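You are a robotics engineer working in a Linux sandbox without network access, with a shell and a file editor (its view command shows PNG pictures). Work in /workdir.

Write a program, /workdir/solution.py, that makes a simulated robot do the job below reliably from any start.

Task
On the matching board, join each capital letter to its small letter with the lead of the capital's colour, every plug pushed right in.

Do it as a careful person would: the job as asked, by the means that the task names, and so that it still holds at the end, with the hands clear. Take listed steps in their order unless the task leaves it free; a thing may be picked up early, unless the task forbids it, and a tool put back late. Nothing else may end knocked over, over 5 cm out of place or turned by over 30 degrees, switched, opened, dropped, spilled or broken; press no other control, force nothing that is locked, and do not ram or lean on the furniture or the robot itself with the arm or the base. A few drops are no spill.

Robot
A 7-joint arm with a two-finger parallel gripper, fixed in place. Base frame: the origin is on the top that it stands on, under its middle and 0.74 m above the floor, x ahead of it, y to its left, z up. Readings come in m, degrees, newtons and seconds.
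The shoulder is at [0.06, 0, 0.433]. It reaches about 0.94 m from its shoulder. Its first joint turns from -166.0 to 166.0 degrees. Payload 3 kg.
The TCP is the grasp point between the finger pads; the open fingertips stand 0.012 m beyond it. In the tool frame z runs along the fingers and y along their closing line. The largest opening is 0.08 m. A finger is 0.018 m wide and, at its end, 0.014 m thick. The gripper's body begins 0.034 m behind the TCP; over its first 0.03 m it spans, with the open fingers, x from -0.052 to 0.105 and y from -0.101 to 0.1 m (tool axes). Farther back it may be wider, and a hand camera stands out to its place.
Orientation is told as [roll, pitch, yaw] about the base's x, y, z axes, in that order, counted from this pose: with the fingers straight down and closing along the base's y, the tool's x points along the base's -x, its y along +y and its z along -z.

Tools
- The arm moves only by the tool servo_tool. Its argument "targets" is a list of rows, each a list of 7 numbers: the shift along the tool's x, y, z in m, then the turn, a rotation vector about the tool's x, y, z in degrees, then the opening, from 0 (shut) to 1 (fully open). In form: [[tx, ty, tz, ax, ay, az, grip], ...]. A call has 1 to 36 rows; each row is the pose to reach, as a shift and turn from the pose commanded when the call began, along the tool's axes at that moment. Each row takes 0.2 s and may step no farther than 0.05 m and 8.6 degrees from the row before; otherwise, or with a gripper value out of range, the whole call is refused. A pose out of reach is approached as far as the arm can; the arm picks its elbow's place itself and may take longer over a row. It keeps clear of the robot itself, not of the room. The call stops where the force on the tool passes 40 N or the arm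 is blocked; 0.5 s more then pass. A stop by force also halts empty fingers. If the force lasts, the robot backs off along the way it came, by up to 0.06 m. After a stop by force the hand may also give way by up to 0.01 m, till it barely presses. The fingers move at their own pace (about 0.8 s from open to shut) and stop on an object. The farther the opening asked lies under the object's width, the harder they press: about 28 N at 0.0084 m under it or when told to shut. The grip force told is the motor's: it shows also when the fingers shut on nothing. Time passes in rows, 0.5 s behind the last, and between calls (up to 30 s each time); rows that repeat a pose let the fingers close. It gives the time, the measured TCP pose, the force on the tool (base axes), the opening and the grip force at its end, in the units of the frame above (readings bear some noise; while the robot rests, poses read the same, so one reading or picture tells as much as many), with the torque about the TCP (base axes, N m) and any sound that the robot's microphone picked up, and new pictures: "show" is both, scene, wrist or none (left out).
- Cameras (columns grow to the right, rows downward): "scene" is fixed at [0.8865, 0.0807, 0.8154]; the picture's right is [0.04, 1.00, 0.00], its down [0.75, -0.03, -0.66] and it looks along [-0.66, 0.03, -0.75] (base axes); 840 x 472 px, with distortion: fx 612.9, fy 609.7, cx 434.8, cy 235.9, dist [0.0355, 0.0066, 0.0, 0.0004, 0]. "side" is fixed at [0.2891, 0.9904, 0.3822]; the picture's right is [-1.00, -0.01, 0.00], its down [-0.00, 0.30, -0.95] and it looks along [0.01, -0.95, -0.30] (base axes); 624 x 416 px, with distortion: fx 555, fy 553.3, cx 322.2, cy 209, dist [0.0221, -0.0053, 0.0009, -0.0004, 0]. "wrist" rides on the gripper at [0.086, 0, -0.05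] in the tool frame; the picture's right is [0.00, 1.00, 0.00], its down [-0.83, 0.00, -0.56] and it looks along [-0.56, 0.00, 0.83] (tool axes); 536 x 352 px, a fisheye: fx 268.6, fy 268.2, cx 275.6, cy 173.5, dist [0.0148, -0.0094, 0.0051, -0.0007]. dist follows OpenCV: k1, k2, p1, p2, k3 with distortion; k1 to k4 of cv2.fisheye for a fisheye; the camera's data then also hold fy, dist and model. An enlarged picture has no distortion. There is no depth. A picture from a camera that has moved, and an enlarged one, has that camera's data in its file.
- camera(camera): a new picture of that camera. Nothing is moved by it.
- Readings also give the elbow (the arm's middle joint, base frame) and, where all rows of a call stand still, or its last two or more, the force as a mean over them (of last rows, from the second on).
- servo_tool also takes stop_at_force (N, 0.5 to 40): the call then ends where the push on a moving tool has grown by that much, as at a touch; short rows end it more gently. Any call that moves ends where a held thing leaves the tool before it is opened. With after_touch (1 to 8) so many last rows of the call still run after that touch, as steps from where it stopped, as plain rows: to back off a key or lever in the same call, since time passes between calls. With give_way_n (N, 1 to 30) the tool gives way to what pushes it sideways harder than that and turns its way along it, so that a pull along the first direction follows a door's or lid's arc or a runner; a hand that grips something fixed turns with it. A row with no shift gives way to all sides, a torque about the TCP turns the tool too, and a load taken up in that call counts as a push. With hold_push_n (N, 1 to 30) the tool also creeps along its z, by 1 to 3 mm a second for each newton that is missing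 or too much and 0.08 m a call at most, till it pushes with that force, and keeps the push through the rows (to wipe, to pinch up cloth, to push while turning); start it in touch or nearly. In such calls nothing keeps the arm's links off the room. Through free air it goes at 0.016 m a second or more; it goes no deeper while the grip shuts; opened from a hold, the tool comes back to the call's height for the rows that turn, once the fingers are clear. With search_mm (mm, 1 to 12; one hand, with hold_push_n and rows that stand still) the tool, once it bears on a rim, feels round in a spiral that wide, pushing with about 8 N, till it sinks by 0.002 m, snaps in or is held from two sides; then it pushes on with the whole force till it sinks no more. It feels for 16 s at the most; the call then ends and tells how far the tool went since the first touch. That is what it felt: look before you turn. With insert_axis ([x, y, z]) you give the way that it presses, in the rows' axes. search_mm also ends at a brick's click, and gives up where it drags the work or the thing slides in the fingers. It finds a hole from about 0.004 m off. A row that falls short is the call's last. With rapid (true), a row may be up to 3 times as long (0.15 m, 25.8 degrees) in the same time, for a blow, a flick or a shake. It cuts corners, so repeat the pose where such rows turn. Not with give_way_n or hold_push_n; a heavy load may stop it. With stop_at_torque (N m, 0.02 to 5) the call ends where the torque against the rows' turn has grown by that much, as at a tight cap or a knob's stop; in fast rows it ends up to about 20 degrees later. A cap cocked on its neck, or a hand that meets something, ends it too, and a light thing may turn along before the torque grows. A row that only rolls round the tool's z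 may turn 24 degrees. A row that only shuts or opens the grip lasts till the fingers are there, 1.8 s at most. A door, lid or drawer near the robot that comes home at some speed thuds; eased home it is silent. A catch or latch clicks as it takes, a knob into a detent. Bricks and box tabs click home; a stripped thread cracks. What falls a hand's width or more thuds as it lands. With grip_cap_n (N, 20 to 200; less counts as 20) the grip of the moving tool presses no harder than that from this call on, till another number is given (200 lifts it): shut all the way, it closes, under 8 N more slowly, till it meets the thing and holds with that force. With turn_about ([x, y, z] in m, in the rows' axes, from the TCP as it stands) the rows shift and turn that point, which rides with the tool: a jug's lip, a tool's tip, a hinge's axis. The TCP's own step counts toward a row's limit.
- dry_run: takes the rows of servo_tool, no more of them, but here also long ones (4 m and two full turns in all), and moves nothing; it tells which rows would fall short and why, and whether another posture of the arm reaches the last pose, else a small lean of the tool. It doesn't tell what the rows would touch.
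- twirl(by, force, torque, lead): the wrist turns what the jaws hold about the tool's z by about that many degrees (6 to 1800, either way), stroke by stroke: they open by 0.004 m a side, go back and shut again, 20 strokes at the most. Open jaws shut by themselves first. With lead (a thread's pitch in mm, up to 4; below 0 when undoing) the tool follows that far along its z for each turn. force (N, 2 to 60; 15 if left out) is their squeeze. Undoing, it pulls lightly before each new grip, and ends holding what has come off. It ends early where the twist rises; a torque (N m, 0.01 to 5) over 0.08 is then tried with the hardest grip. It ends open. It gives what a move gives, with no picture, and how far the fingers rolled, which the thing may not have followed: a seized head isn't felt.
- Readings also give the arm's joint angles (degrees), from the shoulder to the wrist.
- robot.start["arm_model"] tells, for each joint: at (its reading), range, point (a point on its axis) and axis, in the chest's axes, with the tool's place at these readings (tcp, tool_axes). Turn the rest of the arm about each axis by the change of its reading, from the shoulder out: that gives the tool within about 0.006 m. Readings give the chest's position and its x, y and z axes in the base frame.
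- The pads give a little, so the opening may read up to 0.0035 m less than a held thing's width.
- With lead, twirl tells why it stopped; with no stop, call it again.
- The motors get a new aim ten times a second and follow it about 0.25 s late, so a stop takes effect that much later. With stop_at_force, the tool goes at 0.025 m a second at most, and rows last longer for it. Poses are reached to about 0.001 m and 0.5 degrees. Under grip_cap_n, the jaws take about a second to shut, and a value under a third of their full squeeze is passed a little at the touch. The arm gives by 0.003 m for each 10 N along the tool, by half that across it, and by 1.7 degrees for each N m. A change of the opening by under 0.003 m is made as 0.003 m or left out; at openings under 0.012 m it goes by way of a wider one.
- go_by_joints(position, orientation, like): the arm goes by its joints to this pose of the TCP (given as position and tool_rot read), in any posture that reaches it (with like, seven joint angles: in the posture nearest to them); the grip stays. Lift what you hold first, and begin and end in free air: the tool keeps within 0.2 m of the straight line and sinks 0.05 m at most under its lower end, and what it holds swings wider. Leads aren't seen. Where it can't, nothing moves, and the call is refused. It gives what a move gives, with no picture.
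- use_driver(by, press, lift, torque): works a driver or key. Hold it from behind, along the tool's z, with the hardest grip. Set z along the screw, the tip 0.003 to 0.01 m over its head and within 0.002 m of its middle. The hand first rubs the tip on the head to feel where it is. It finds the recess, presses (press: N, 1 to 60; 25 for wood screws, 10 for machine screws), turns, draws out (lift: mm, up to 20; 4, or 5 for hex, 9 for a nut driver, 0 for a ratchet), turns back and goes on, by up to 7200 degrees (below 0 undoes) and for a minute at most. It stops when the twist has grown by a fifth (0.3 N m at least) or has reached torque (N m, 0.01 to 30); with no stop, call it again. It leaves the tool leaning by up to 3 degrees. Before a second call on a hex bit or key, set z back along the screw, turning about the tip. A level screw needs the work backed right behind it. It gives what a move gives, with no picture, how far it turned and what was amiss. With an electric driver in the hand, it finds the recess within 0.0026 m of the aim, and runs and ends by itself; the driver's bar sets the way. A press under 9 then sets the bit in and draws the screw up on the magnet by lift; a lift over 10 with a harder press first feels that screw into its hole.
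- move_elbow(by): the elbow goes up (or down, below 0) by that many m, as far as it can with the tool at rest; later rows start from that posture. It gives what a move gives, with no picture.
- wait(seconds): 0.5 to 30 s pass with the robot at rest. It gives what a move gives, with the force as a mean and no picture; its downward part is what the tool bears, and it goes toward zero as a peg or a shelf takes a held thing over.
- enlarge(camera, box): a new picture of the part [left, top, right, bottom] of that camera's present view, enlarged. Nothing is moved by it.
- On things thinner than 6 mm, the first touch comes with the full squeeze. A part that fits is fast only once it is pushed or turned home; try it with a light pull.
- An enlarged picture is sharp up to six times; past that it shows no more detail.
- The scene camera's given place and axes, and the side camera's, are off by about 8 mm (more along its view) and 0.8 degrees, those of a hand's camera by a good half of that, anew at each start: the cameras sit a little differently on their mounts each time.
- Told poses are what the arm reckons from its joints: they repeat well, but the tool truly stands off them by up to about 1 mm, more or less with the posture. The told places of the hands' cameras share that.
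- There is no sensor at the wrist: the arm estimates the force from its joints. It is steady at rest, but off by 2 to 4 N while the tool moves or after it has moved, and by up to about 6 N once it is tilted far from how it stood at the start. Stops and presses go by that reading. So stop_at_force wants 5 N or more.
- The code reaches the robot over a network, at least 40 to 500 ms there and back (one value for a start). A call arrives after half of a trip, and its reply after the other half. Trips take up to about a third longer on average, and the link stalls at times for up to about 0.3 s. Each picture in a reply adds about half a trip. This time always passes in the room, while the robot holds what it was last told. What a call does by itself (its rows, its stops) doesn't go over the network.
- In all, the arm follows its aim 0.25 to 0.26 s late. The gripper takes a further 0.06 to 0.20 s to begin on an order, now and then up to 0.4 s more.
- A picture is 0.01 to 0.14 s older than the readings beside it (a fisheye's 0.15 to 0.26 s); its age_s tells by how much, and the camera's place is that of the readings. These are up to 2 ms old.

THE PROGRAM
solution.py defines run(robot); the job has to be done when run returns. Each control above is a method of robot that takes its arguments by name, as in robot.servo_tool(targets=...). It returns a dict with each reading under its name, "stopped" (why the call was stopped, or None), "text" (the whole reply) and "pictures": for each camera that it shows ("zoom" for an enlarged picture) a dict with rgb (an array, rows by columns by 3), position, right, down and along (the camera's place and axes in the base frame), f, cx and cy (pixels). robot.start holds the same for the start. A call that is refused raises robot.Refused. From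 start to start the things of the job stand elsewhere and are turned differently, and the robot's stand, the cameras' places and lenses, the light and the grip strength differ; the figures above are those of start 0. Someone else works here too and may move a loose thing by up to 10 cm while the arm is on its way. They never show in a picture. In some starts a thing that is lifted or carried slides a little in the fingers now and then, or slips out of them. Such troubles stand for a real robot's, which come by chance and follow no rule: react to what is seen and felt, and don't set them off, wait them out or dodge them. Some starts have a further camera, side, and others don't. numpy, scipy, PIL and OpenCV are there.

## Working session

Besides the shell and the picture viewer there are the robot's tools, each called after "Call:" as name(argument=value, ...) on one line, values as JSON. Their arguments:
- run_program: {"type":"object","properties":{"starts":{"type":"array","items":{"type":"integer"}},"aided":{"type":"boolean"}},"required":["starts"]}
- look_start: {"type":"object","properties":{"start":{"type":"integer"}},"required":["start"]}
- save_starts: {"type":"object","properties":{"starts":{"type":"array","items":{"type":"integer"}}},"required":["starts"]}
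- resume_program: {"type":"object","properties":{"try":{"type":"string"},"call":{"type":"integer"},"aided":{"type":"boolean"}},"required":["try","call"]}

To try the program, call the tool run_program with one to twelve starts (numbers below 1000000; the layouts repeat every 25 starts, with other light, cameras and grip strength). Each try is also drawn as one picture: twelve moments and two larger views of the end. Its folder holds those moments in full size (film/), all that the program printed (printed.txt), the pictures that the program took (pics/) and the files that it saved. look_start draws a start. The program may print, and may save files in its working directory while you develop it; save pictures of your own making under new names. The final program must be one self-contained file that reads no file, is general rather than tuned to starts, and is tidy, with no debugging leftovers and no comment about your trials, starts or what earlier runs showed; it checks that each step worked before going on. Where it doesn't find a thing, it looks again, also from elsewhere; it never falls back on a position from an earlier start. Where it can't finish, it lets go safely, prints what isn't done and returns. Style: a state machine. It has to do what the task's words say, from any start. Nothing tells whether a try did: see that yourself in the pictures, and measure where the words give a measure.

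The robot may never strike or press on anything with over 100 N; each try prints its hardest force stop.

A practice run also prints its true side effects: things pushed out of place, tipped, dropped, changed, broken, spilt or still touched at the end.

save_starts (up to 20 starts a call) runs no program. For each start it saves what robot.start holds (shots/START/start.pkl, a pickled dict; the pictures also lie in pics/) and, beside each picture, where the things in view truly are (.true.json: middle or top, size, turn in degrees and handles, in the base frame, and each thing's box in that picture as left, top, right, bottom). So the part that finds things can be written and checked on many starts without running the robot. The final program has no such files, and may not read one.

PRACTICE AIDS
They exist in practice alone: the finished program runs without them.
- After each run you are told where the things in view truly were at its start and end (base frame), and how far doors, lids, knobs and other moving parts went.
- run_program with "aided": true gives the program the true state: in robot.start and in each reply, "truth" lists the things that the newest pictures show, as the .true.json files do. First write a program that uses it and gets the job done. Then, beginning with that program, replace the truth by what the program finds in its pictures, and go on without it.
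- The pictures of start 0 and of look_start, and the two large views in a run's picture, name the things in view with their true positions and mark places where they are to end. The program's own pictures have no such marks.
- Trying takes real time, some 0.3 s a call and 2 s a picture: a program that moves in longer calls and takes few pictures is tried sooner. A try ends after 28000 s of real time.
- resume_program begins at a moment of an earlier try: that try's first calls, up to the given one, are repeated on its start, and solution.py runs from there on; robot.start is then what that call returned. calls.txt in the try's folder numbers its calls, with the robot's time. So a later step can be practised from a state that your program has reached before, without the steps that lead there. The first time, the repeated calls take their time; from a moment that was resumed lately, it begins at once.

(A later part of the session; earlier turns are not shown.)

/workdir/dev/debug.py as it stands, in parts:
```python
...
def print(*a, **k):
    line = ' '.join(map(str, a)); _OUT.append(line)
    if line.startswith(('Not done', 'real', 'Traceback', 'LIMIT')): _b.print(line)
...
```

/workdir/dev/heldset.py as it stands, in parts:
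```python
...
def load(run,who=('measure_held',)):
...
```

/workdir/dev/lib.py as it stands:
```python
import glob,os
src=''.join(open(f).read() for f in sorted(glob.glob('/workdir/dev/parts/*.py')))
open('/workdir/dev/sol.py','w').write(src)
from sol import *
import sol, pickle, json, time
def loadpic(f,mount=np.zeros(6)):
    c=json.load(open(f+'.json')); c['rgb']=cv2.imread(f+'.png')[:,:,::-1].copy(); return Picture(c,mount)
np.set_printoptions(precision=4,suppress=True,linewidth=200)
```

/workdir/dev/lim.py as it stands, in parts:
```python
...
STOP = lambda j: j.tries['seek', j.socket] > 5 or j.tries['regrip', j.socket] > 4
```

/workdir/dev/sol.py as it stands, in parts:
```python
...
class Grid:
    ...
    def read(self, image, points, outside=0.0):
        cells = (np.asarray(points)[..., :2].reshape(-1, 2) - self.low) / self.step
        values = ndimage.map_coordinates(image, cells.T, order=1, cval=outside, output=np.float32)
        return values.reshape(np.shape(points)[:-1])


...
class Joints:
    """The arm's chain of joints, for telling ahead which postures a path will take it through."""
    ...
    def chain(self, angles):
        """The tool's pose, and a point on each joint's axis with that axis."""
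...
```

```bash
cd /workdir/dev; sed -n 301,600p parts/80_job.py; cat debug.py
```

```text
        for cost, turn in insertion_turns(self.room, self.held, self.socket):
            if cost < best[0]:
                down = self.way_to_socket(turn, trail)
                home = upright(self.held, self.board, self.socket, turn, -PIN)
                path, ease = self.lift_off([*down, home])
                if path is not None and cost + 2.0 * (1.0 - ease) ** 2 < best[0]:
                    best = cost + 2.0 * (1.0 - ease) ** 2, turn, path, down
        _, turn, path, down = best
        if path is None:
            return self.relay
        arrived = arm.take(path, step=0.025) and self.holding() and arm.follow(down[1:], step=0.025, rest=2)
        if not self.holding():
            return self.let_go
        self.turn, self.misses = turn, 0
        self.rest = arm.pose.place + (0.0 if trail is None else trail * TETHER / 2)
        return self.align if arrived else self.relay

    def over_socket(self, height):
        return upright(self.held, self.board, self.socket, self.turn, height)

    def tip_height(self):
        return self.board.local(self.arm.pose.at(self.held.tip))[2]

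    def toward_hand(self):
        return self.board.axes @ heading(self.turn - 90.0)

    def align(self):
        """Measures socket and plug with the same camera, and sets the pin just over the hole.

        The plug comes in level from the front, so that its barrel pushes hanging cords aside, not down.
        """
        arm, index = self.arm, self.socket
        high = arm.look(self.board.at(SOCKETS[index] + lattice((-0.085, 0.085), (-0.015, 0.06), 0.0)))
        if not self.palette.tiles_fit(high, self.board, self.capitals):
            return self.regain_board
        sightings = sight_sockets(high, self.board, self.empty_sockets(), 0.006)
        sightings = sightings or sight_sockets(high, self.board, self.empty_sockets(), 0.016)
        self.room.board = fit_board(sightings, self.board, 0.005)
        if not self.measure_held() or not self.has_room():
            return self.relay
        front = self.over_socket(0.007).shifted(0.025 * self.toward_hand())
        if not arm.feel([front.shifted(0.045 * UP), front, self.over_socket(0.007)]):
            return self.relay
        arm.follow([arm.pose])
        low = arm.look(square(self.board.socket(index), 0.025))
        self.room.board = fit_board(sightings + sight_sockets(low, self.board, [index], 0.004), self.board, 0.005)
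        leads = [lead for lead, capital in enumerate(self.capitals) if capital != index]
        self.obstacle = cord_on_socket(self.board, index, [(picture, [self.palette.mask(picture, lead) for lead in leads])
                                                           for picture in (high, low)])
        return self.enter if self.obstacle is None or self.spent(('sweep', index), 4) else self.sweep

    def sweep(self):
        """Pushes a cord off the socket with the pin, as far as there is room; every second time to the other side."""
        arm, (place, way) = self.arm, self.obstacle
        if self.tries['sweep', self.socket] % 2 == 0:
            way = -way
        hand = np.concatenate([BODY, finger_points(2 * PLUG_RADIUS)])
        start = self.over_socket(0.0006).shifted(place - 0.007 * way)
        ends = [start.shifted(length * way) for length in np.arange(0.015, 0.041, 0.005)]
        end = next((pose for pose in reversed(ends) if self.room.clearance(pose.at(hand)) > 0.002), ends[0])
        if arm.feel([start.shifted(0.011 * UP), start.shifted(0.003 * UP)]):
            arm.settle(start, 0.0004)
            arm.feel([end], 8.0, 0.003)
        arm.feel([arm.pose.shifted(0.025 * UP)], 15.0)
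        arm.follow([self.over_socket(HOVER)], step=0.015, rest=2)
        return self.align if self.holding() else self.let_go

    def has_room(self):
        return self.turn in [turn for _, turn in insertion_turns(self.room, self.held, self.socket)]

    def regain_board(self):
        """Looks for the board from higher up, with the plug in the hand."""
        arm = self.arm
        if self.spent(('regain', self.socket), 4):
            return self.relay
        pose = lifted(Frame(level(arm.pose.place, 0.24), hand_axes(yaw_of(arm.pose), 0.0)))
        arm.follow([arm.pose.shifted(0.05 * UP), pose], step=0.025, rest=2)
        if not self.track_board(arm.look(square(self.board.place, 0.26))):
            return self.relay
        return self.carry

    def enter(self):
        """Lets the pin down into the hole; where it meets the rim instead, it is tried a little to one side."""
        arm = self.arm
        if not self.measure_held() or self.misses == len(PROBES):
            return self.relay
        aside = self.toward_hand() * PROBES[self.misses]
        arm.settle(self.over_socket(0.003).shifted(aside), 0.00025)
        if not arm.feel([self.over_socket(-0.0045).shifted(aside)], 5.0, 0.0008) and self.tip_height() < -0.0009:
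            arm.feel([self.over_socket(-0.0055).shifted(aside)], 10.0, 0.0008)
        return self.push if self.tip_height() < -0.0023 else self.withdraw

    def withdraw(self):
        self.misses += 1
        self.arm.follow([self.arm.pose.shifted((0.012 - self.tip_height()) * UP)], step=0.005, rest=2)
        return self.enter

    def bear_down(self, depth, force):
        """Pushes straight down until the force or the depth is reached, and eases off.  True if a plug snapped in."""
        arm = self.arm
        arm.sounds.clear()
        goal = arm.pose.shifted(-depth * self.board.axes[:, 2])
        if arm.feel([goal], force, 0.002):
            arm.follow([arm.pose.shifted(arm.pose.place - goal.place)])
        return 'snap' in arm.sounds

    def push(self):
        """Pushes the plug in, as far as the fingers' hold on its barrel allows; one that is aslant is first set straight."""
        arm, straight = self.arm, straightened(self.held, self.socket)
        if np.linalg.norm(self.held.tip - straight.tip) > 0.0005:
            arm.feel([arm.pose.shifted(arm.pose.axes @ (self.held.tip - straight.tip) - 0.002 * UP)], 14.0, 0.001)
            self.held = straight
        self.proud = 0.0 if self.bear_down(self.tip_height() + PIN + 0.007, 18.0) else 0.006
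        self.presses = 0
        return self.release if self.tip_height() < -0.0055 else self.withdraw

    def over_rim(self, height):
        """The pose in which the fingers' lowest corners are this high over the barrel of a plug that is home."""
        axes = self.over_socket(0.0).axes
        return Frame(self.board.socket(self.socket) + (BARREL + height) * self.board.axes[:, 2] - axes @ CORNER, axes)

    def release(self):
        """Opens the fingers, raises them beside the cord and sees how far in the plug is."""
        index = self.socket
        self.arm.grip(0.024)
        self.arm.follow([self.over_rim(0.008)], step=0.004, rest=2)
        picture = self.look_at_socket(index)
        seen = standing_height(self.board, index, self.view(picture))
        self.proud = self.proud if seen is None else max(seen, 0.0)
        if self.proud > HOME:
            masks = [self.palette.mask(picture, lead) for lead in range(len(self.capitals)) if lead != self.lead]
            pinched = cord_under(self.board, index, picture, masks)
            if self.presses < 3 and not (pinched and self.tries['pull', index] < 2):
                return self.press
            if not self.spent(('pull', index), 4):
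                self.obstacle = (np.zeros(3), -self.toward_hand()) if pinched else None
                return self.pull_out
        else:
            self.home.add(index)
        self.room.seated[index] = self.lead
        return self.leave

    def look_at_socket(self, index):
        return self.arm.look(self.board.socket(index) + lattice((-0.015, 0.015), (-0.015, 0.015), (-0.004, 0.05)))

    def press(self):
        """Shuts the fingers on the cord's sleeve, so that they bear on the barrel's rim, and presses the plug home."""
        self.presses += 1
        self.arm.settle(self.over_rim(self.proud + 0.002), 0.0006)
        self.arm.grip(0.0)
        if self.arm.gap < 0.002:
            self.arm.grip(0.024)
            return self.leave
        snapped = self.bear_down(self.proud + 0.016, 35.0)
        self.proud = 0.0 if snapped else (self.arm.pose.place - self.over_rim(0.0015).place)[2]
        return self.release

    def pull_out(self):
        """Takes a plug that won't go home by its barrel, and draws it out for a new start."""
        arm, self.held, self.misses = self.arm, gripped(self.lead), 0
        arm.settle(self.over_socket(self.proud - PIN), 0.0006)
        arm.grip(0.0)
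        if not (arm.feel([self.over_socket(0.012)], 30.0, 0.002) and self.holding() and self.measure_held()):
            return self.release
        if self.obstacle is not None:
            return self.sweep
        arm.follow([self.over_socket(HOVER)], step=0.015, rest=2)
        return self.align

    def leave(self):
        """Draws the open fingers back from the plug."""
        arm, self.held = self.arm, None
        arm.feel([arm.pose.shifted(-0.03 * arm.pose.axes[:, 2])], 15.0)
        arm.follow([arm.pose.shifted(-0.06 * arm.pose.axes[:, 2])], step=0.02, rest=0)
        return self.overlook

    def relay(self):
        """Lays the lead down where there is room to take its plug the right way."""
        arm, held, anchor = self.arm, self.held, self.anchor
        hand = np.concatenate([BODY, finger_points(0.03)])
        lean = np.clip(grip_angle(held) * np.sign(held.axis[0]), -30.0, PICK_LEAN)
        steps = [(0.05, 0.16)] if anchor is not None else [(0.3, HANG_HEIGHT), (0.29, 0.3), (0.14, 0.14)]
        for middle, way in berths(self.room, self.clutter, self.lead, self.grasp.plug.middle, anchor)[:60]:
            yaw = azimuth(way) + (180.0 if held.axis[0] > 0 else 0.0)
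            pose = pinch(middle - way * (0.05 if self.grasp.by_cord else 0.005), yaw, lean, 0.0)
            high = [lifted(Frame(level(pose.place - back * way, height), hand_axes(yaw, min(lean, 20.0)))) for back, height in steps]
            low = [pose.shifted(0.05 * UP - 0.03 * way), pose.shifted(0.02 * UP)]
            last = [pose, from_behind(middle, way)] if self.faces_camera() else [pose]
            if min(self.room.clearance(p.at(hand)) for p in low + last) < 0.005:
                continue
            path, ease = self.lift_off(high + low + last)
            if ease > 0.25:
                self.rest = middle - way * TETHER / 2
                if arm.take(path, 0.025) and self.holding() and arm.follow(high[1:] + low[:1], 0.025) and arm.feel(low[1:], 12.0):
                    arm.feel([pose], 6.0, 0.003)
                    if self.holding() and self.faces_camera() and not self.spent(('regrip', self.socket), MOST_TRIES):
                        return self.regrip
                break
        return self.set_down

    def regrip(self):
        """Loosens the fingers, which keep the plug from turning away, and leans the hand for the right grasp."""
        arm, plug = self.arm, self.held.carried_by(self.arm.pose)
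        plug = Plug(self.lead, level(plug.middle, PLUG_RADIUS), unit(level(plug.axis)))
        self.grasp = Grasp(from_behind(plug.middle, plug.axis), 0.018, 0.0, plug, False)
        arm.grip(self.grasp.opening)
        leaned = arm.feel([arm.pose.shifted(0.004 * UP), self.grasp.pose.shifted(0.005 * UP)], 15.0)
        return self.take if leaned else self.back_off

    def set_down(self):
        """Lowers what the hand still holds till it touches something."""
        arm = self.arm
        if self.holding() and arm.pose.place[2] > 0.03:
            arm.feel([replace(arm.pose, place=level(arm.pose.place, 0.02))], 6.0)
        return self.let_go

    def let_go(self):
        self.arm.grip(max(self.arm.gap + 0.012, 0.02))
        self.held = None
        return self.back_off

    def back_off(self):
        """Takes the empty hand up out of the way."""
        self.arm.feel([Grasp(self.arm.pose, 0, 0, None, False).approach[0]], 20.0)
        return self.overlook

    def inspect(self):
        """Looks at the plugs from the front: one that stands out is pressed again, one that is gone is sought again."""
        seated = self.room.seated
        heights, empty = {index: [] for index in seated}, Counter()
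        self.arm.opening = WIDEST
        for turn in (-25.0, 25.0):
            doubted = [index for index in seated if min(heights[index], default=1.0) > HOME]
            if doubted and self.arm.travel(viewpoint(self.board.place, 0.3, azimuth(self.board.axes[:, 1]) + turn, -16.0)):
                for index in doubted:
                    view = self.view(self.look_at_socket(index), seated[index])
                    height = standing_height(self.board, index, view)
                    heights[index] += [] if height is None else [height]
                    empty[index] += height is None and is_empty(self.board, index, view)
        for index in list(seated):
            if empty[index] == 2 or min(heights[index], default=0.0) > HOME:
                self.home.discard(index)
                if not self.spent(('inspect', index), 2):
                    self.lead, self.socket = seated.pop(index), index
                    return self.revisit if heights[index] else self.overlook
        return self.finish

    def revisit(self):
        """Brings the open fingers back to a plug that stands out."""
        arm, self.held, self.turn = self.arm, gripped(self.lead), 0.0
        self.grasp = Grasp(self.over_socket(-PIN), 0.024, 0.0, self.held, False)
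        self.presses, self.proud, arm.opening = 0, 0.006, self.grasp.opening
        pose = self.over_rim(0.012)
        if arm.travel(pose.shifted(-0.12 * pose.axes[:, 2])) and arm.feel([pose], 12.0):
            return self.release
        self.room.seated[self.socket] = self.lead
        return self.leave

    def finish(self):
        """Takes the hand clear and tells what isn't done."""
        self.arm.opening = WIDEST
        self.arm.follow([lifted(self.arm.pose, TRAVEL_HEIGHT + 0.1)])
        if not self.capitals:
            print('Not done: the matching board was not found.')
        for lead, sockets in enumerate(zip(self.capitals, self.smalls)):
            for letter, index in zip((LETTERS[lead], LETTERS[lead].lower()), sockets):
                if index not in self.home:
                    print(f'Not done: no plug is pushed home at {letter}.')


def run(robot):
    Job(robot).run()


# ---- development only
import pickle as _pk, time as _t, traceback as _tb, sys as _sys
np.set_printoptions(precision=4, suppress=True, linewidth=200)
_LOG = []
import builtins as _b
_OUT = []
def print(*a, **k):
    line = ' '.join(map(str, a)); _OUT.append(line)
    if line.startswith(('Not done', 'real', 'Traceback', 'LIMIT')): _b.print(line)
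NAMES = ['pink', 'yellow', 'green', 'blue']
LIMIT = 1200
STOP = lambda job: False
class _Spy:
    def __init__(s, robot):
        s._r = robot; s.n = 0; s.truth = None; s.clock = 0; s.last = None
    def __getattr__(s, name):
        v = getattr(s._r, name)
        if name in ('start', 'Refused'): return v
        def call(**kw):
            s.n += 1
            r = v(**kw)
            s.clock = r.get('clock', s.clock); s.truth = r.get('truth')
            if name == 'enlarge': s.last = r
            else:
                x = []
                if r['stopped'] and not (_J.now == 'take' and kw.get('stop_at_force') == 5.0): x.append('STOP ' + r['stopped'][15:70].replace('the force on the tool changed by', 'dF'))
                if r.get('heard'): x.append('heard %s' % r['heard'])
                if name == 'servo_tool' and 'out of reach' in r['text']: x.append('SHORT ' + r['text'][r['text'].index('out of reach') + 43:].split('\n')[0][:40] + str(r['joint angles']))
                if name == 'go_by_joints': x.append('JUMP')
                if x: print('     #%d' % s.n, *x, r['position'], 'F', r['wrist_force'])
            return r
        return call
def _wrap(cls, name, after):
    f = getattr(cls, name)
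    def g(self, *a, **k):
        r = f(self, *a, **k); after(self, r, *a, **k); return r
    setattr(cls, name, g)
def _pl(p): return '(%s %s az%.0f dip%.0f)' % (NAMES[p.lead][0], p.middle.round(3), azimuth(p.axis), p.dip)
def _ang(h): return np.degrees(np.arctan2(h.axis[2], h.axis[0]))
def _true(j, point):
    T = [t for t in j.arm.robot.truth or [] if t['name'] == NAMES[j.lead] + ' plug']
    return min(T, key=lambda t: np.linalg.norm(point - t['centre'])) if T else None
def _look(arm, pic, pts):
    who = _sys._getframe(2).f_code.co_name
    _LOG.append(dict(n=arm.robot.n, who=who, pic={k: v for k, v in arm.robot.last['pictures']['zoom'].items() if k != 'rgb'}, truth=arm.robot.last.get('truth'),
                     state=_J.now, lead=_J.lead, socket=_J.socket, held=_J.held and (_J.held.middle.copy(), _J.held.axis.copy()), mount=arm.mount.copy(),
                     board=_J.room and (_J.board.place, _J.board.axes), seated=_J.room and dict(_J.room.seated), reading=arm.reply['position'], angles=arm.angles))
_wrap(Arm, 'look', _look)
_wrap(Job, 'look_closely', lambda j, r, *a: print('     near', *map(_pl, j.plugs), '+%d' % (len(j.nearby.plugs) - len(j.plugs))))
def _conf(j, r, g):
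    print('     grasp cost %.1f yaw %.0f lean %.0f open %.3f%s' % (g.cost, yaw_of(g.pose), np.degrees(np.arcsin(g.pose.axes[2, 0])), g.opening, ' CORD' * g.by_cord), '->', r and _pl(r.plug), np.round(np.degrees(j.arm.angles)).astype(int))
_wrap(Job, 'confirm', _conf)
def _desc(j, r, p):
    if not r or abs(j.arm.pose.place[2] - p.place[2]) > 0.0015: print('     descend', r, 'dz %.4f' % (j.arm.pose.place[2] - p.place[2]))
_wrap(Job, 'descend', _desc)
def _held(j, r):
    p = j.held.carried_by(j.arm.pose); t = _true(j, p.middle)
    print('     held %s a%.1f grip%s tilt %.1f true %s gap %s' % (r, _ang(j.held), np.round(j.held.at(GRIP_BACK) * 1000, 1), 90 - p.dip, t and t['tilt'], j.arm.gap))
_wrap(Job, 'measure_held', _held)
_sh = standing_height
def standing_height(board, index, view):
    r = _sh(board, index, view)
    T = [t for t in _J.arm.robot.truth or [] if t['name'].endswith('plug') and np.linalg.norm(t['centre'] - board.socket(index)) < 0.03]
    print('     stands', r if r is None else round(r * 1000, 2), 'ABCDcadb'[index], T and T[0]['centre'])
    return r
_cu = cord_under
def cord_under(*a):
    r = _cu(*a)
    if r: print('     pinched')
    return r
_bt = best_trail
def best_trail(*a):
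    r = _bt(*a)
    if _J.now == 'carry': print('     trail az%.0f c%.1f' % (azimuth(r[1]), r[0]))
    return r
def _run(self):
    global _J
    _J = self; state = self.survey; t0 = _t.time()
    _LOG.append(dict(who='start', n=0, start={k: v for k, v in self.arm.robot.start.items() if k != 'truth'}))
    self.now = 'start'
    if globals().get('RESUME'): state = RESUME(self)
    while state is not None:
        self.now = state.__name__
        if self.now not in ('choose', 'overlook'): print('#%d t%.0f %s' % (self.arm.robot.n, self.arm.robot.clock, self.now), '' if self.lead is None or self.now != 'seek' else '%s>%s' % (NAMES[self.lead], 'ABCDcadb'[self.socket]))
        _LOG.append(dict(n=self.arm.robot.n, who='state', state=self.now, job=_pk.dumps(_plain({k: v for k, v in self.__dict__.items() if k not in ('arm', 'clutter', 'nearby', 'overview')})), arm=(self.arm.mount, self.arm.bias, self.arm.opening),
                         angles=self.arm.angles, pose=(self.arm.pose.place, self.arm.pose.axes), clutter=_cl(self.clutter), nearby=_cl(self.nearby)))
        try: state = state()
        except Exception:
            print(_tb.format_exc()); break
        if self.now == 'study' and self.palette: print('     board', self.board.place, '%.1f' % azimuth(self.board.axes[:, 0]), 'table', self.room.table.ravel())
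        if self.now == 'choose':
            u = [NAMES[a][0] + '<' + NAMES[b][0] for a in range(4) for b in range(4) if a != b and self.clutter.lies_under(a, b)]
            if u: print('     under', *u)
        if self.now == 'align' and self.obstacle is not None: print('     cord at', *[np.round(v @ self.board.axes, 4)[:2] for v in self.obstacle])
        if self.now == 'carry' and state == self.align: print('     turn', self.turn, np.round(np.degrees(self.arm.angles)).astype(int))
        if self.now == 'relay': print('     laid', np.round(self.arm.pose.place, 3), 'yaw %.0f' % yaw_of(self.arm.pose))
        if self.now in ('enter', 'push') and self.held: print('     tip', np.round(1000 * (self.board.local(self.arm.pose.at(self.held.tip)) - SOCKETS[self.socket]), 1))
        if self.arm.robot.clock > LIMIT or STOP(self): print('LIMIT'); break
    print('real %.0f' % (_t.time() - t0), 't%.0f' % self.arm.robot.clock, 'home', sorted(self.home), ' '.join('%s%s:%d' % (*k, v) for k, v in self.tries.items() if v > 1 and isinstance(k, tuple)))
    _LOG.append(dict(n=self.arm.robot.n, who='end', truth=self.arm.robot.truth))
    _pk.dump(_LOG, open('log.pkl', 'wb'))
    open('trace.txt', 'w').write('\n'.join(_OUT) + '\n')
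def _cl(c): return c and dict(grid=(c.grid.low, c.grid.step, c.grid.x.shape), leads=[np.packbits(m) for m in c.leads], plugs=_plain(c.plugs))
def _plain(o):
    if isinstance(o, (Frame, Plug, Room, Palette, Grasp)): return ('obj', type(o).__name__, _plain(o.__dict__))
    if isinstance(o, Counter): return o
    if isinstance(o, dict): return {k: _plain(v) for k, v in o.items()}
    if isinstance(o, list): return [_plain(v) for v in o]
    return o
Job.run = _run
def run(robot):
    Job(_Spy(robot)).run()
```

```bash
cd /workdir; cat dev/t24.py dev/brief.sh; ls runs/024_start52; grep -n -E "^ *(18[5-9]|19[0-1]|26[1-4])[ .:]" runs/024_start52/calls.txt | cut -c1-250 | head -20; grep -n "STOP\|SHORT" runs/024_start52/trace.txt | cut -c1-200 | tail -20
```

```text
from heldset import *
import sys
L=pickle.load(open('/workdir/runs/%s/log.pkl'%sys.argv[1],'rb'))
a,b=int(sys.argv[2]),int(sys.argv[3])
for e in L:
    if 'angles' in e and a<=e['n']<=b: print(e['n'],e['who'],e['state'],np.round(np.degrees(e['angles'])).astype(int), e.get('reading') or e['pose'][0])
#!/bin/sh
# one line a plug
for r in "$@"; do echo "== $r"; python3 - $r <<'PY'
import re,sys
out=[]
for l in open('/workdir/runs/%s/trace.txt'%sys.argv[1]):
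    l=l.rstrip(); s=l.strip()
    m=re.match(r'#(\d+) t(\d+) (\w+) ?(.*)',l)
    if m:
        st=m.group(3)
        if st=='seek': out.append('\n#%s t%s %s:'%(m.group(1),m.group(2),m.group(4)))
        elif st not in('grasp','approach','take','carry','align','enter','push','release','leave','survey','study'): out.append('[#%s %s]'%(m.group(1),st.upper()))
    elif s.startswith('near'): out.append('n%d'%s.count('('))
    elif s.startswith('grasp cost'):
        w=s.split(); out.append('g%s/l%s%s%s'%(w[2],w[6],'/CORD'*('CORD' in s),'/NONE'*('None' in s)))
    elif s.startswith('held'):
        w=s.split(); m=re.search(r'tilt (\S+) true (\S+)',s); out.append(w[2]+('' if w[1]=='True' else '(unseen)'))
    elif s.startswith('laid'): out.append(re.sub(r' +',' ',s[5:]))
    elif s.startswith('trail'): out.append(s.split()[1])
    elif s.startswith('turn'): out.append('T'+s.split()[1])
    elif s.startswith('stands'): out.append('st'+s.split()[1])
    elif s.startswith(('tip','under')): pass
    elif s.startswith('#'):
        h=re.search(r'heard ([a-z, ]+)',s)
        if h: out.append('<%s>'%h.group(1).strip())
        if 'SHORT' in s: out.append('SHORT'+s.split()[0])
        if 'JUMP' in s: out.append('JUMP')
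        if 'STOP' in s and 'dF' not in s: out.append('!!'+s[:70])
    else: out.append('{'+s[:110]+'}')
print(' '.join(out))
PY
done
calls.txt
film
film.png
log.pkl
pics
printed.txt
solution.py
trace.txt
185:185 350.3 s servo_tool
186:186 352.7 s servo_tool
187:187 352.8 s enlarge
188:188 359.4 s servo_tool
189:189 360.8 s move_elbow
190:190 363.0 s servo_tool
191:191 368.0 s servo_tool
261:261 513.1 s enlarge
262:262 519.5 s servo_tool
263:263 522.8 s servo_tool
264:264 526.0 s servo_tool
18:     #51 STOP 10: dF as much as was ask [0.2896, 0.2496, 0.0754] F [-2.0, -1.0, -2.0]
21:     #54 STOP 9: dF as much as was aske heard snap [0.29, 0.2485, 0.0626] F [-1.5, 0.5, -0.5]
40:     #99 STOP 9: dF as much as was aske [0.2852, 0.1841, 0.0772] F [-2.9, 0.1, -1.3]
43:     #101 STOP 9: dF as much as was aske heard snap [0.2852, 0.183, 0.0644] F [-1.8, 2.0, -1.9]
80:     #188 STOP 22: the arm was blocked; the commanded pose is now the  [0.2769, -0.1829, 0.4849] F [-1.3, 0.7, -1.4]
82:     #190 STOP 4: the arm was blocked (forearm on something outside);  [0.2869, -0.1756, 0.5067] F [-1.9, 2.3, -1.7]
85:     #193 SHORT can: row 8 (row 8: the arm would meet th[8.3, -51.7, -55.5, 173.7, -64.4, 56.5, -82.3] [0.2866, -0.1758, 0.2835] F [-0.3, 1.9, -0.6]
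119:     #263 STOP 4: the arm was blocked (upper arm on something outside) [0.2611, -0.0987, 0.5186] F [0.0, -0.3, -2.1]
122:     #264 STOP 10: the arm was blocked (upper arm on something outside [0.2617, -0.0977, 0.482] F [-1.1, -0.8, 0.0]
```

View /workdir/runs/024_start52/film.png

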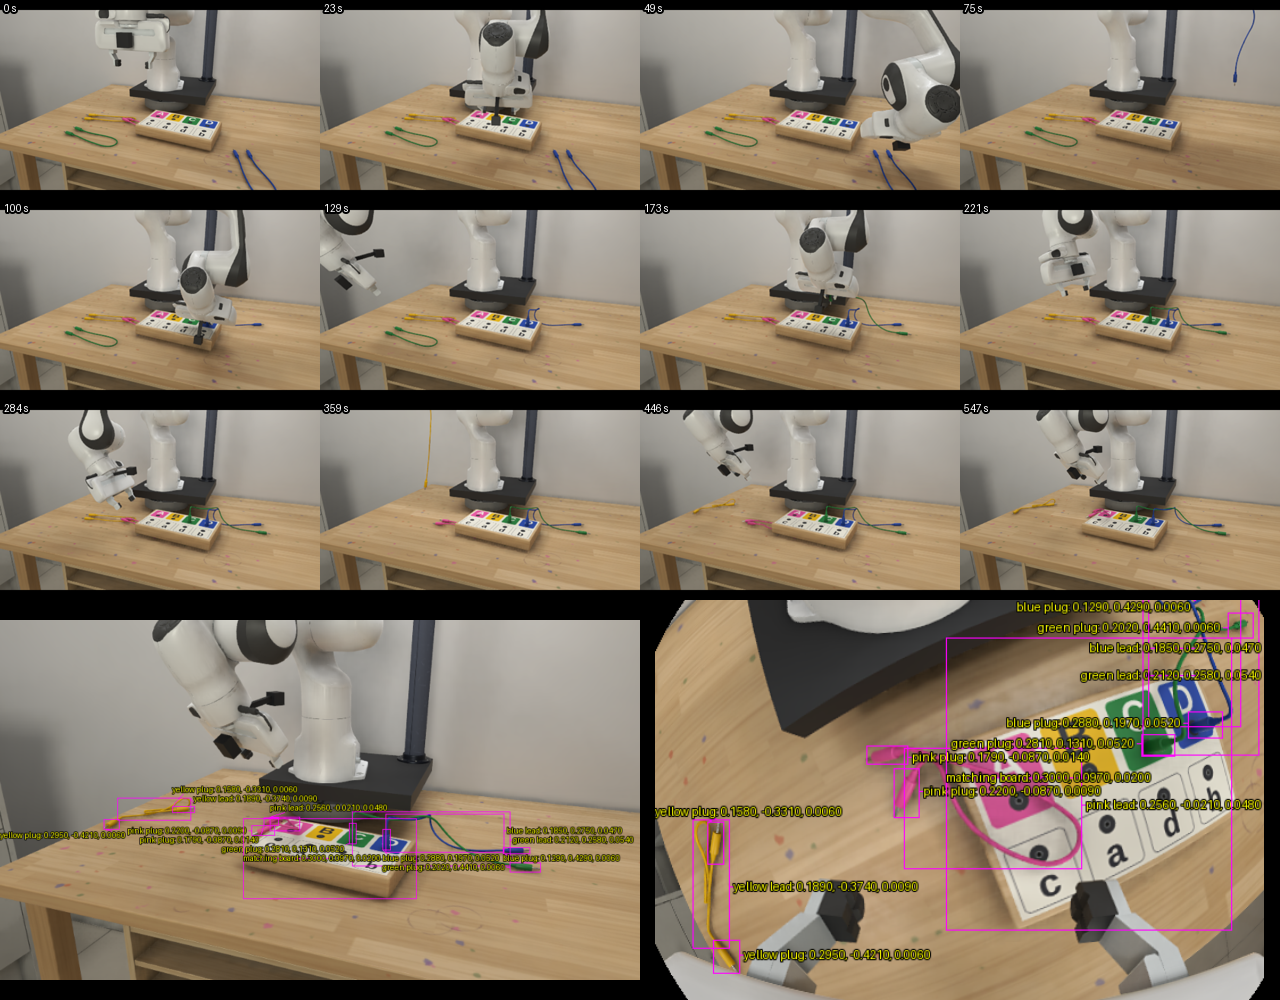

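```bash
cd /workdir/dev; cat heldset.py; cat > t33.py <<'E'
from heldset import *
import sys,glob,os
for run in sorted(glob.glob('/workdir/runs/02[2-4]_*')):
    if not os.path.exists(run+'/log.pkl'): continue
    L=pickle.load(open(run+'/log.pkl','rb'))
    J=S.Joints(L[0]['start'])
    xs=[(J.chain(e['angles'])[1][3],e['n'],e['state'],e['angles']) for e in L if 'angles' in e]
    m=min(xs,key=lambda t:t[0][0])
    tr=open(run+'/trace.txt').read()
    import re
    print(os.path.basename(run), 'min elbow', m[0].round(3), m[1], m[2], np.degrees(m[3]).round(), re.search(r'table (\[.*\])',tr).group(1) if 'table' in tr else '', re.findall(r'#(\d+) STOP[^\n]*outside',tr))
E
python3 t33.py
```

```text
from lib import *
import glob,os
names=['pink','yellow','green','blue']
def hand_of(pic):
    A=Rotation.from_matrix(np.column_stack([pic['right'],pic['down'],pic['along']])).as_matrix()@EYE.axes.T
    return Frame(np.array(pic['position'])-A@EYE.place,A)
def unplain(o):
    if isinstance(o,tuple) and len(o)==3 and isinstance(o[0],str) and o[0]=='obj':
        x=object.__new__(getattr(sol,o[1])); x.__dict__.update(unplain(o[2])); return x
    if isinstance(o,Counter): return o
    if isinstance(o,dict): return {k:unplain(v) for k,v in o.items()}
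    if isinstance(o,list): return [unplain(v) for v in o]
    return o
def load(run,who=('measure_held',)):
    L=pickle.load(open('/workdir/runs/%s/log.pkl'%run,'rb'))
    fs=sorted(glob.glob('/workdir/runs/%s/pics/*_zoom.png'%run),key=lambda f:int(os.path.basename(f).split('_')[0]))
    fs=iter(fs); out=[]; job=None
    for e in L:
        if e['who']=='state': job=e['job']
        if 'pic' not in e: continue
        f=next(fs)
        if who is None or e['who'] in who:
            e=dict(e,file=f,job=unplain(pickle.loads(job)),hand=hand_of(e['pic']))
            e['picture']=Picture(dict(e['pic'],rgb=cv2.imread(f)[:,:,::-1].copy()),e['mount']); out.append(e)
    return out
def true_plug(e,p):
    T=[t for t in e['truth'] or [] if t['name']==names[e['lead']]+' plug']
    return min(T,key=lambda t:np.linalg.norm(p.at(0.012)-t['centre'])) if T else None
def uncl(d):
    if not d: return None
    c = object.__new__(Clutter); low, step, shape = d['grid']
    c.grid = Grid(low, low + (np.array(shape) - 0.5) * step, step)
    c.leads = [np.unpackbits(m)[:shape[0] * shape[1]].reshape(shape).astype(bool) for m in d['leads']]; c.plugs = unplain(d['plugs'])
    return c
class FakeRobot:
    def __init__(s,start): s.start=start
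def states(run):
    L=pickle.load(open('/workdir/runs/%s/log.pkl'%run,'rb'))
    start=next(e['start'] for e in L if e['who']=='start')
    for k,e in enumerate(L):
        if e['who']!='state': continue
        j=Job(FakeRobot(start)); j.__dict__.update(unplain(pickle.loads(e['job'])))
        j.arm.mount,j.arm.bias,j.arm.opening=e['arm']; j.arm.angles=e['angles']; j.arm.pose=Frame(*e['pose'])
        j.clutter,j.nearby=uncl(e['clutter']),uncl(e['nearby'])
        if j.nearby: j.plugs=[p for p in j.nearby.plugs if p.lead==j.lead]
        yield e,j,L[k+1:]Traceback (most recent call last):
  File "/workdir/dev/t33.py", line 6, in <module>
    J=S.Joints(L[0]['start'])
      ^
NameError: name 'S' is not defined
```

```bash
cd /workdir/dev; sed -i 's/S\.Joints/sol.Joints/' t33.py; cat lib.py | head -20; python3 t33.py
```

```text
import glob,os
src=''.join(open(f).read() for f in sorted(glob.glob('/workdir/dev/parts/*.py')))
open('/workdir/dev/sol.py','w').write(src)
from sol import *
import sol, pickle, json, time
def loadpic(f,mount=np.zeros(6)):
    c=json.load(open(f+'.json')); c['rgb']=cv2.imread(f+'.png')[:,:,::-1].copy(); return Picture(c,mount)
np.set_printoptions(precision=4,suppress=True,linewidth=200)
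022_start25 min elbow [ 0.05  -0.006  0.759] 2 survey [  4. -16.  -4. 130.  -1. 101.   1.] [-0.2    -0.455   0.5625  0.645 ] []
022_start27 min elbow [0.029 0.12  0.735] 240 overlook [-42. -27.  56. 132.  18. 100. -12.] [-0.2   -0.46   0.565  0.655] []
022_start28 min elbow [-0.042  0.236  0.636] 617 let_go [120.  38. -22. 146.  35.  11. 111.] [-0.2   -0.41   0.515  0.65 ] []
022_start29 min elbow [0.044 0.055 0.755] 8 study [  8. -12.  43. 165. -21.  31. -55.] [-0.2   -0.41   0.515  0.65 ] []
022_start31 min elbow [0.05  0.013 0.759] 2 survey [ -9. -17.   8. 130.   1. 101.  -2.] [-0.2   -0.655  0.515  0.445] []
022_start35 min elbow [-0.167 -0.184  0.58 ] 142 regain_board [-157.   63.   92.  154.  -75.   67. -181.] [-0.2   -0.66   0.515  0.445] []
023_start25 min elbow [0.083 0.033 0.757] 236 overlook [ -8. -10.  26. 127.   7.  96.   4.]  []
024_start52 min elbow [-0.17   0.031  0.663] 188 relay [ -13.  -59.  -16.  157.  -24.   78. -109.] [-0.2   -0.455  0.555  0.655] ['190', '263', '264']
024_start53 min elbow [-0.105  0.112  0.692] 187 let_go [-36. -52.  -5. 150.  -4.  82.  10.] [-0.19  -0.405  0.515  0.645] []
024_start54 min elbow [-0.051  0.26   0.596] 274 regrip [120.  46. -25. 153. -17. -19.  99.] [-0.2   -0.41   0.515  0.65 ] []
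024_start55 min elbow [-0.214  0.032  0.609] 250 set_down [-14. -71. -24. 152. -24.  97.  30.] [-0.2   -0.425  0.52   0.65 ] ['250', '251']
024_start56 min elbow [ 0.039 -0.197  0.692] 218 seek [-97.  23.   3. 125.  -5.  66.  -2.] [-0.2   -0.66   0.52   0.455] ['292']
024_start62 min elbow [0.025 0.047 0.754] 9 study [ 10. -16.  40. 168. -17.  31. -58.] [-0.2   -0.415  0.515  0.645] ['232']
024_start63 min elbow [0.048 0.088 0.747] 107 overlook [-32. -19.  56. 128.  16.  98.  -3.] [-0.2  -0.4   0.51  0.65] []
024_start66 min elbow [0.048 0.264 0.626] 301 take [  90.   39.    8.  133.  -36.   24. -181.] [-0.2   -0.365  0.52   0.65 ] []
024_start67 min elbow [-0.213  0.029  0.609] 257 back_off [-14. -70. -28. 163.  -8.  78. -67.] [-0.2   -0.405  0.515  0.65 ] []
024_start68 min elbow [0.048 0.001 0.759] 2 survey [ -1. -17.   1. 130.   0. 100.  -0.] [-0.195 -0.37   0.57   0.655] []
024_start69 min elbow [ 0.013 -0.037  0.754] 7 study [ -6. -20. -30. 174. -50.  40. -34.] [-0.2  -0.66  0.51  0.45] []
024_start74 min elbow [0.046 0.084 0.748] 230 overlook [-30. -19.  53. 128.  15.  98.  -2.] [-0.195 -0.41   0.515  0.645] []
```

```bash
cd /workdir; grep -B8 -A6 "#292 STOP" runs/024_start56/trace.txt | cut -c1-220; echo; grep -B8 -A6 "#232 STOP" runs/024_start62/trace.txt | cut -c1-220; cd dev; python3 t24.py 024_start56 288 296;  python3 t24.py 024_start62 228 236
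```

```text
#267 t577 approach 
     grasp cost 3.9 yaw -268 lean -15 open 0.023 -> (g [ 0.205 -0.417  0.006] az-88 dip-1) [ -84   34   10  134   -4   27 -162]
#278 t602 take 
     held True a-11.2 grip[-3.6 -0.7  7.9] tilt 85.9 true 90 gap 0.0109
#284 t612 relay 
     #290 STOP 10: dF as much as was ask [0.039, -0.2845, 0.0147] F [-0.4, 1.0, -1.0]
     laid [ 0.04  -0.284  0.015] yaw -0
#290 t632 regrip 
     #292 STOP 12: the arm was blocked (forearm on something outside); [0.0444, -0.2867, 0.0234] F [1.2, -0.8, 0.4]
#292 t636 back_off 
     #294 SHORT can: row 3 (row 3: joint 6, 7 at its end[-31.9, 43.4, -28.6, 135.2, 151.1, -33.0, -208.7] [0.0427, -0.2986, 0.1563] F [1.9, -0.3, 0.6]
     #295 JUMP [0.2034, -0.3943, 0.3501] F [1.4, -0.4, -0.8]
#298 t652 seek green>c
     near (g [ 0.038 -0.286  0.006] az179 dip1) +1
#303 t661 approach 

#207 t391 approach 
     grasp cost 4.2 yaw -238 lean -30 open 0.023 -> (p [ 0.272 -0.054  0.005] az-58 dip-0) [ -27   26    7  156   34   27 -176]
#217 t410 take 
     held True a-13.0 grip[3.8 2.  1.8] tilt 73.0 true 90 gap 0.0105
#224 t420 relay 
     #230 STOP 9: dF as much as was aske [0.3133, -0.0716, 0.0181] F [0.6, -1.7, 2.5]
     laid [ 0.313 -0.071  0.018] yaw -240
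#230 t435 regrip 
     #232 STOP 12: the arm was blocked (forearm on something outside); [0.3157, -0.0782, 0.0278] F [-0.4, -1.8, -1.5]
#232 t440 back_off 
     under y<g
#237 t450 seek pink>a
     #239 JUMP [0.4253, 0.2072, 0.3507] F [-1.6, -2.8, -0.1]
     near (p [ 0.315 -0.072  0.005] az-63 dip1) +0
#243 t464 approach 
290 state regrip [ -83   40   -3  145  113   15 -199] [ 0.0397 -0.2843  0.0147]
292 state back_off [ -42   63  -11  126  132  -29 -179] [ 0.0451 -0.2865  0.0234]
293 state overlook [ -44   53  -12  131  133  -33 -186] [ 0.0434 -0.2985  0.0828]
230 state regrip [  55   59  -45  151  106   53 -209] [ 0.3133 -0.0709  0.018 ]
232 state back_off [ 102   85  -28  146  152   12 -186] [ 0.3157 -0.0775  0.0277]
233 state overlook [ 104   82  -37  154  139   18 -180] [ 0.3462 -0.086   0.0851]
236 overlook overlook [ 106   80 -113  123   43  129  -48] [0.3707, 0.1758, 0.4315]
```

```bash
cd /workdir/dev; ./brief.sh 024_start53 024_start54 024_start55 024_start56 024_start62 024_start63 | cut -c1-420
```

```text
== 024_start53
{board [0.2491 0.2179 0.0405] 78.0 table [-0.19  -0.405  0.515  0.645]} 
#19 t35 blue>D: n2 g0.0/l50 a45.2 az141 T0 a43.5 a43.5 <snap> st-0.5 
#67 t133 green>C: n2 g0.6/l50 a50.4 az147 T0 a48.7 a48.1 <snap> st-0.25 
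#113 t229 pink>A: n2 g6.8/l-30 a-18.8 [#138 RELAY] [ 0.396 -0.202 0.017] yaw 80 [#146 REGRIP] a49.4 az-57 [#155 RELAY] [ 0.397 -0.196 0.041] yaw 79 [#155 SET_DOWN] [#156 LET_GO] [#157 BACK_OFF] SHORT#159 JUMP 
#163 t340 pink>A: n1 g6.5/l20 a23.2 [#183 RELAY] SHORT#186 [ 0.267 -0.192 0.52 ] yaw -48 [#186 SET_DOWN] SHORT#187 [#187 LET_GO] <thud, thud, thud, thud> [#188 BACK_OFF] 
#192 t403 pink>A: n2 g5.7/l20 a12.6 [#212 RELAY] [ 0.361 -0.27 0.014] yaw 80 [#219 REGRIP] {descend True dz 0.0050} [#226 LET_GO] [#227 BACK_OFF] 
#232 t485 pink>A: n1 g0.0/l50 a49.6 az-73 T0 a48.5 a48.5 <snap> st-0.25 
#283 t583 yellow>B: n2 g0.0/l50 a49.1 az128 T0 a47.4 a48.6 <snap> st-0.5 
#331 t683 yellow>b: n1 g4.2/l-30 a-20.1 [#353 RELAY] [0.096 0.376 0.04 ] yaw -67 [#353 SET_DOWN] [#354 LET_GO] [#355 BACK_OFF] 
#360 t747 yellow>b: n1 g4.9/l35 a38.3 [#381 RELAY] [0.046 0.255 0.016] yaw 80 [#388 REGRIP] a65.4 [#398 RELAY] [0.047 0.255 0.015] yaw 80 [#403 REGRIP] a46.5 [#411 RELAY] [0.046 0.257 0.038] yaw 80 [#414 SET_DOWN] [#415 LET_GO] [#416 BACK_OFF] 
#420 t867 pink>a: <thud> n1 g0.9/l50 a49.9 T0 a49.3 a47.0 <snap> st0.5 
#468 t961 green>c: n1 g0.8/l50 a49.8 T5 a48.1 a47.5 <snap> st-0.5 
#516 t1061 blue>d: n1 g0.4/l50 a49.4 T0 a48.8 a48.2 <snap> st-0.25 
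#564 t1158 yellow>b: n0 n0 n1 g6.6/l-30/NONE [#582 BACK_OFF] 
#587 t1209 yellow>b: n1 g7.8/l0/NONE [#599 BACK_OFF] 
#604 t1244 yellow>b: n1 g9.2/l-15/NONE [#616 BACK_OFF] 
#621 t1279 yellow>b: n1 {LIMIT} {real 1778 t1287 home [0, 1, 2, 3, 4, 5, 6] seek0:4 regrip0:2 seek7:6 regrip7:2}
== 024_start54
{board [0.2966 0.2237 0.04  ] 90.1 table [-0.2   -0.41   0.515  0.65 ]} 
#17 t31 blue>D: n2 g1.6/l50 a49.9 az138 T0 a50.5 a49.9 <snap> st-1.0 
#64 t120 green>C: n2 g0.0/l50 a48.1 az141 T0 a45.8 a45.8 [#100 WITHDRAW] a45.8 <snap> st-0.5 
#115 t216 pink>A: n2 g6.1/l-30 {descend True dz 0.0019} a-17.1 [#137 RELAY] [ 0.109 -0.279 0.02 ] yaw 0 [#145 REGRIP] a49.0 [#154 RELAY] [ 0.109 -0.28 0.015] yaw 0 [#162 REGRIP] a50.1 az-72 T0 a50.1 a51.2 <snap> st-0.25 
#199 t393 yellow>B: n2 g0.0/l50 a48.9 az135 T0 a48.9 a49.4 <snap> st0.0 
#244 t484 yellow>b: n1 g5.4/l-30 a-12.6 [#266 RELAY] [0.074 0.352 0.019] yaw 20 [#274 REGRIP] {descend True dz 0.0037} a51.2 [#284 RELAY] [0.075 0.35 0.02 ] yaw -0 [#290 REGRIP] {descend False dz 0.0069} [#293 BACK_OFF] 
#298 t590 yellow>b: n1 g6.4/l35 a34.3 [#318 RELAY] [0.073 0.285 0.015] yaw 60 [#323 REGRIP] {descend False dz 0.0055} [#328 BACK_OFF] 
#332 t652 pink>a: n1 g0.9/l50 a49.3 T0 a44.7 a45.3 <snap> st-0.25 
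#379 t736 green>c: n1 g0.0/l50 a49.6 T10 a49.6 a46.7 <snap> st-0.5 
#426 t827 blue>d: n1 g0.6/l50 a48.6 T0 a48.0 a46.3 <snap> st-0.25 
#473 t914 yellow>b: n1 g1.9/l50 a52.0 T0 a49.1 a48.5 <snap> st-0.25 [#520 INSPECT] st-1.0 st0.25 st4.75 st4.0 st0.0 st0.5 st-0.25 st-0.5 st0.0 st0.25 [#533 FINISH] {real 1519 t1015 home [0, 1, 2, 3, 4, 5, 6, 7] regrip0:2 seek7:3 regrip7:3}
== 024_start55
{board [0.2447 0.2081 0.0404] 103.3 table [-0.2   -0.425  0.52   0.65 ]} 
#18 t33 blue>D: n2 g3.8/l0 a22.4 [#37 RELAY] [0.24 0.477 0.019] yaw -200 [#45 REGRIP] a49.4 az151 T0 a48.3 a48.3 <snap> st-0.5 
#81 t162 pink>A: n2 g6.5/l35 a40.9 [#103 RELAY] [ 0.275 -0.26 0.017] yaw -180 [#112 REGRIP] a50.1 az-68 T0 a48.4 a49.5 <snap> st0.25 
#152 t311 green>C: n2 g0.0/l50 a49.6 az127 T0 a47.3 a45.0 [#187 WITHDRAW] a44.4 [#193 WITHDRAW] a44.4 [#200 WITHDRAW] a44.4 [#205 WITHDRAW] a44.4 st5.0 [#216 PRESS] <snap> st0.75 
#228 t445 yellow>B: n2 g6.4/l35 a37.7 [#247 RELAY] !!#250 STOP 4: the arm was blocked (forearm on something outside);  [0.1 [ 0.19 -0.193 0.518] yaw -55 [#250 SET_DOWN] !!#251 STOP 13: the arm was blocked (forearm on something outside); [0.2 [#251 LET_GO] <thud, thud> [#252 BACK_OFF] 
#257 t506 yellow>B: n3 g0.0/l50 a49.7 az-80 T0 a50.2 a49.1 <snap> st-0.75 
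#306 t601 yellow>b: n1 g0.2/l50 a51.8 [#327 RELAY] [ 0.311 -0.101 0.04 ] yaw -243 [#327 SET_DOWN] [#328 LET_GO] [#329 BACK_OFF] 
#333 t652 yellow>b: n1 g2.2/l50 a49.3 T0 a50.4 a49.3 <snap> st-0.5 
#377 t735 green>c: n0 n1 g1.1/l50 a50.1 T-5 a50.1 a49.5 <snap> st-0.25 
#433 t839 pink>a: n1 g0.4/l50 a49.6 T0 a49.6 a49.0 <snap> st1.75 
#477 t921 blue>d: n0 n1 g0.9/l50 a49.7 T0 a49.1 a48.5 <snap> st0.0 JUMP [#528 INSPECT] st-2.0 st0.5 st1.0 st0.5 st-0.25 st0.5 st2.0 st0.25 [#538 FINISH] {real 1445 t1032 home [0, 1, 2, 3, 4, 5, 6, 7] seek1:2 seek7:2}
== 024_start56
{board [ 0.2988 -0.2034  0.0406] 91.8 table [-0.2   -0.66   0.52   0.455]} 
#18 t36 blue>D: n2 g1.1/l50 a46.7 az80 T0 a46.7 a44.5 <snap> st-0.25 
#67 t141 pink>A: n2 g1.6/l50 a49.0 az173 T0 a49.5 a49.0 <snap> st-0.25 
#118 t256 green>C: n2 g0.6/l50 a49.6 az-124 T0 a49.6 a49.6 <snap> st-0.5 
#167 t361 yellow>B: n2 g0.7/l50 a47.9 az-142 <thud> T0 a47.9 a46.8 <snap> st-0.5 
#215 t467 yellow>b: n1 g1.4/l50 a49.5 <pop> T0 a50.7 a50.7 <snap> st0.75 
#262 t567 green>c: n1 g3.9/l-15 a-11.2 [#284 RELAY] [ 0.04 -0.284 0.015] yaw -0 [#290 REGRIP] !!#292 STOP 12: the arm was blocked (forearm on something outside); [0.0 [#292 BACK_OFF] SHORT#294 JUMP 
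#298 t652 green>c: n1 g0.0/l50 a49.8 T-5 a49.3 a50.4 <snap> st-0.75 
#341 t746 pink>a: n1 g3.9/l35 a35.8 [#361 RELAY] [ 0.074 -0.318 0.016] yaw 20 [#366 REGRIP] a49.5 T-20 a48.4 a49.0 <snap> st-0.25 
#397 t866 blue>d: n1 g0.7/l50 a47.9 T0 a50.2 {cord at [0.0028 0.003 ] [0.682  0.7314]} [#430 SWEEP] a50.2 a50.2 <snap> st-0.25 [#456 INSPECT] st-0.75 st5.75 st-0.25 stNone st0.5 st0.75 st0.5 st0.0 st-0.75 st-2.0 [#472 FINISH] {real 1479 t1029 home [0, 1, 2, 3, 4, 5, 6, 7] seek4:2}
== 024_start62
{board [0.2912 0.2071 0.0394] 62.6 table [-0.2   -0.415  0.515  0.645]} 
#20 t34 blue>D: n2 g0.3/l50 a48.9 az129 T0 a47.1 a47.7 <snap> st0.0 
#65 t117 yellow>B: n2 g0.0/l50 a47.5 az120 T0 a47.5 a48.0 <snap> st-0.5 
#108 t202 green>C: n2 g0.0/l50 a45.2 az123 T0 a44.1 a44.6 <snap> st0.0 
#156 t292 pink>A: n2 g1.1/l50 a48.7 az-72 T0 a49.3 a48.1 <snap> st-0.25 
#202 t383 pink>a: n1 g4.2/l-30 a-13.0 [#224 RELAY] [ 0.313 -0.071 0.018] yaw -240 [#230 REGRIP] !!#232 STOP 12: the arm was blocked (forearm on something outside); [0.3 [#232 BACK_OFF] 
#237 t450 pink>a: JUMP n1 g0.9/l50 a48.9 T0 a50.1 a48.3 [#275 WITHDRAW] a49.5 [#281 WITHDRAW] a50.1 [#288 WITHDRAW] a48.9 [#294 WITHDRAW] a48.9 <snap> st-0.25 
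#311 t572 green>c: n1 g1.3/l50 a51.9 T-10 a49.1 a49.1 [#347 WITHDRAW] a49.1 [#353 WITHDRAW] a49.1 <snap> st-0.25 
#370 t674 yellow>b: n1 g0.0/l50 a43.0 T0 a43.0 a42.4 <snap> st-0.25 
#421 t766 blue>d: n1 g0.4/l50 a51.7 T0 a49.9 a49.4 <snap> st0.0 [#467 INSPECT] st-1.75 st3.0 st0.0 st4.5 st-0.5 st-1.75 st0.25 st-0.25 st1.0 st5.25 [#481 REVISIT] stNone {pinched} [#487 PULL_OUT] <pop> a50.0(unseen) stNone {pinched} [#495 PULL_OUT] stNone {pinched} [#502 PRESS] {Traceback (most recent call last):} {File "solution.py", line 1943, in _run} {try: state = state()} {~~~~~^^} {File "solution.py", line 1445
== 024_start63
{board [0.2862 0.2217 0.04  ] 118.1 table [-0.2  -0.4   0.51  0.65]} 
#18 t30 blue>D: n2 g3.7/l20 a19.9 [#39 RELAY] [0.275 0.467 0.014] yaw -200 [#47 REGRIP] a51.1 az148 T0 a50.6 a50.6 <snap> st0.0 
#79 t146 pink>A: n2 g3.8/l0 a-1.3 [#101 RELAY] [ 0.249 -0.197 0.038] yaw -250 [#101 SET_DOWN] [#102 LET_GO] [#103 BACK_OFF] 
#108 t205 green>C: n2 g0.4/l50 a49.7 az148 T0 a46.9 a45.2 <snap> st-0.25 
#156 t296 pink>A: n2 g3.9/l0 a-0.8 [#177 RELAY] [ 0.247 -0.231 0.013] yaw 60 [#185 REGRIP] a50.1 az-92 T0 a46.7 a45.5 st1.5 
#222 t427 yellow>B: n2 g9.5/l-20/CORD [#242 RELAY] [ 0.211 -0.06 0.041] yaw -194 [#242 SET_DOWN] [#243 LET_GO] [#244 BACK_OFF] 
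#249 t491 yellow>B: n2 g10.8/l-20/CORD [#267 RELAY] [ 0.209 -0.054 0.041] yaw -170 [#267 SET_DOWN] [#268 LET_GO] [#269 BACK_OFF] 
#275 t553 yellow>B: n2 g9.8/l20/CORD [#293 RELAY] [ 0.23 -0.022 0.04 ] yaw -42 [#293 SET_DOWN] [#294 LET_GO] [#295 BACK_OFF] 
#300 t611 yellow>B: n2 g11.0/l-20/CORD [#321 RELAY] [ 0.226 -0.051 0.04 ] yaw -196 [#321 SET_DOWN] [#322 LET_GO] [#323 BACK_OFF] 
#329 t675 yellow>B: n2 g12.6/l20/CORD [#348 RELAY] [ 0.238 -0.027 0.04 ] yaw -41 [#348 SET_DOWN] [#349 LET_GO] [#350 BACK_OFF] 
#355 t738 yellow>B: n2 {LIMIT} {real 1369 t745 home [0, 2, 3] seek0:2 seek1:6}
```

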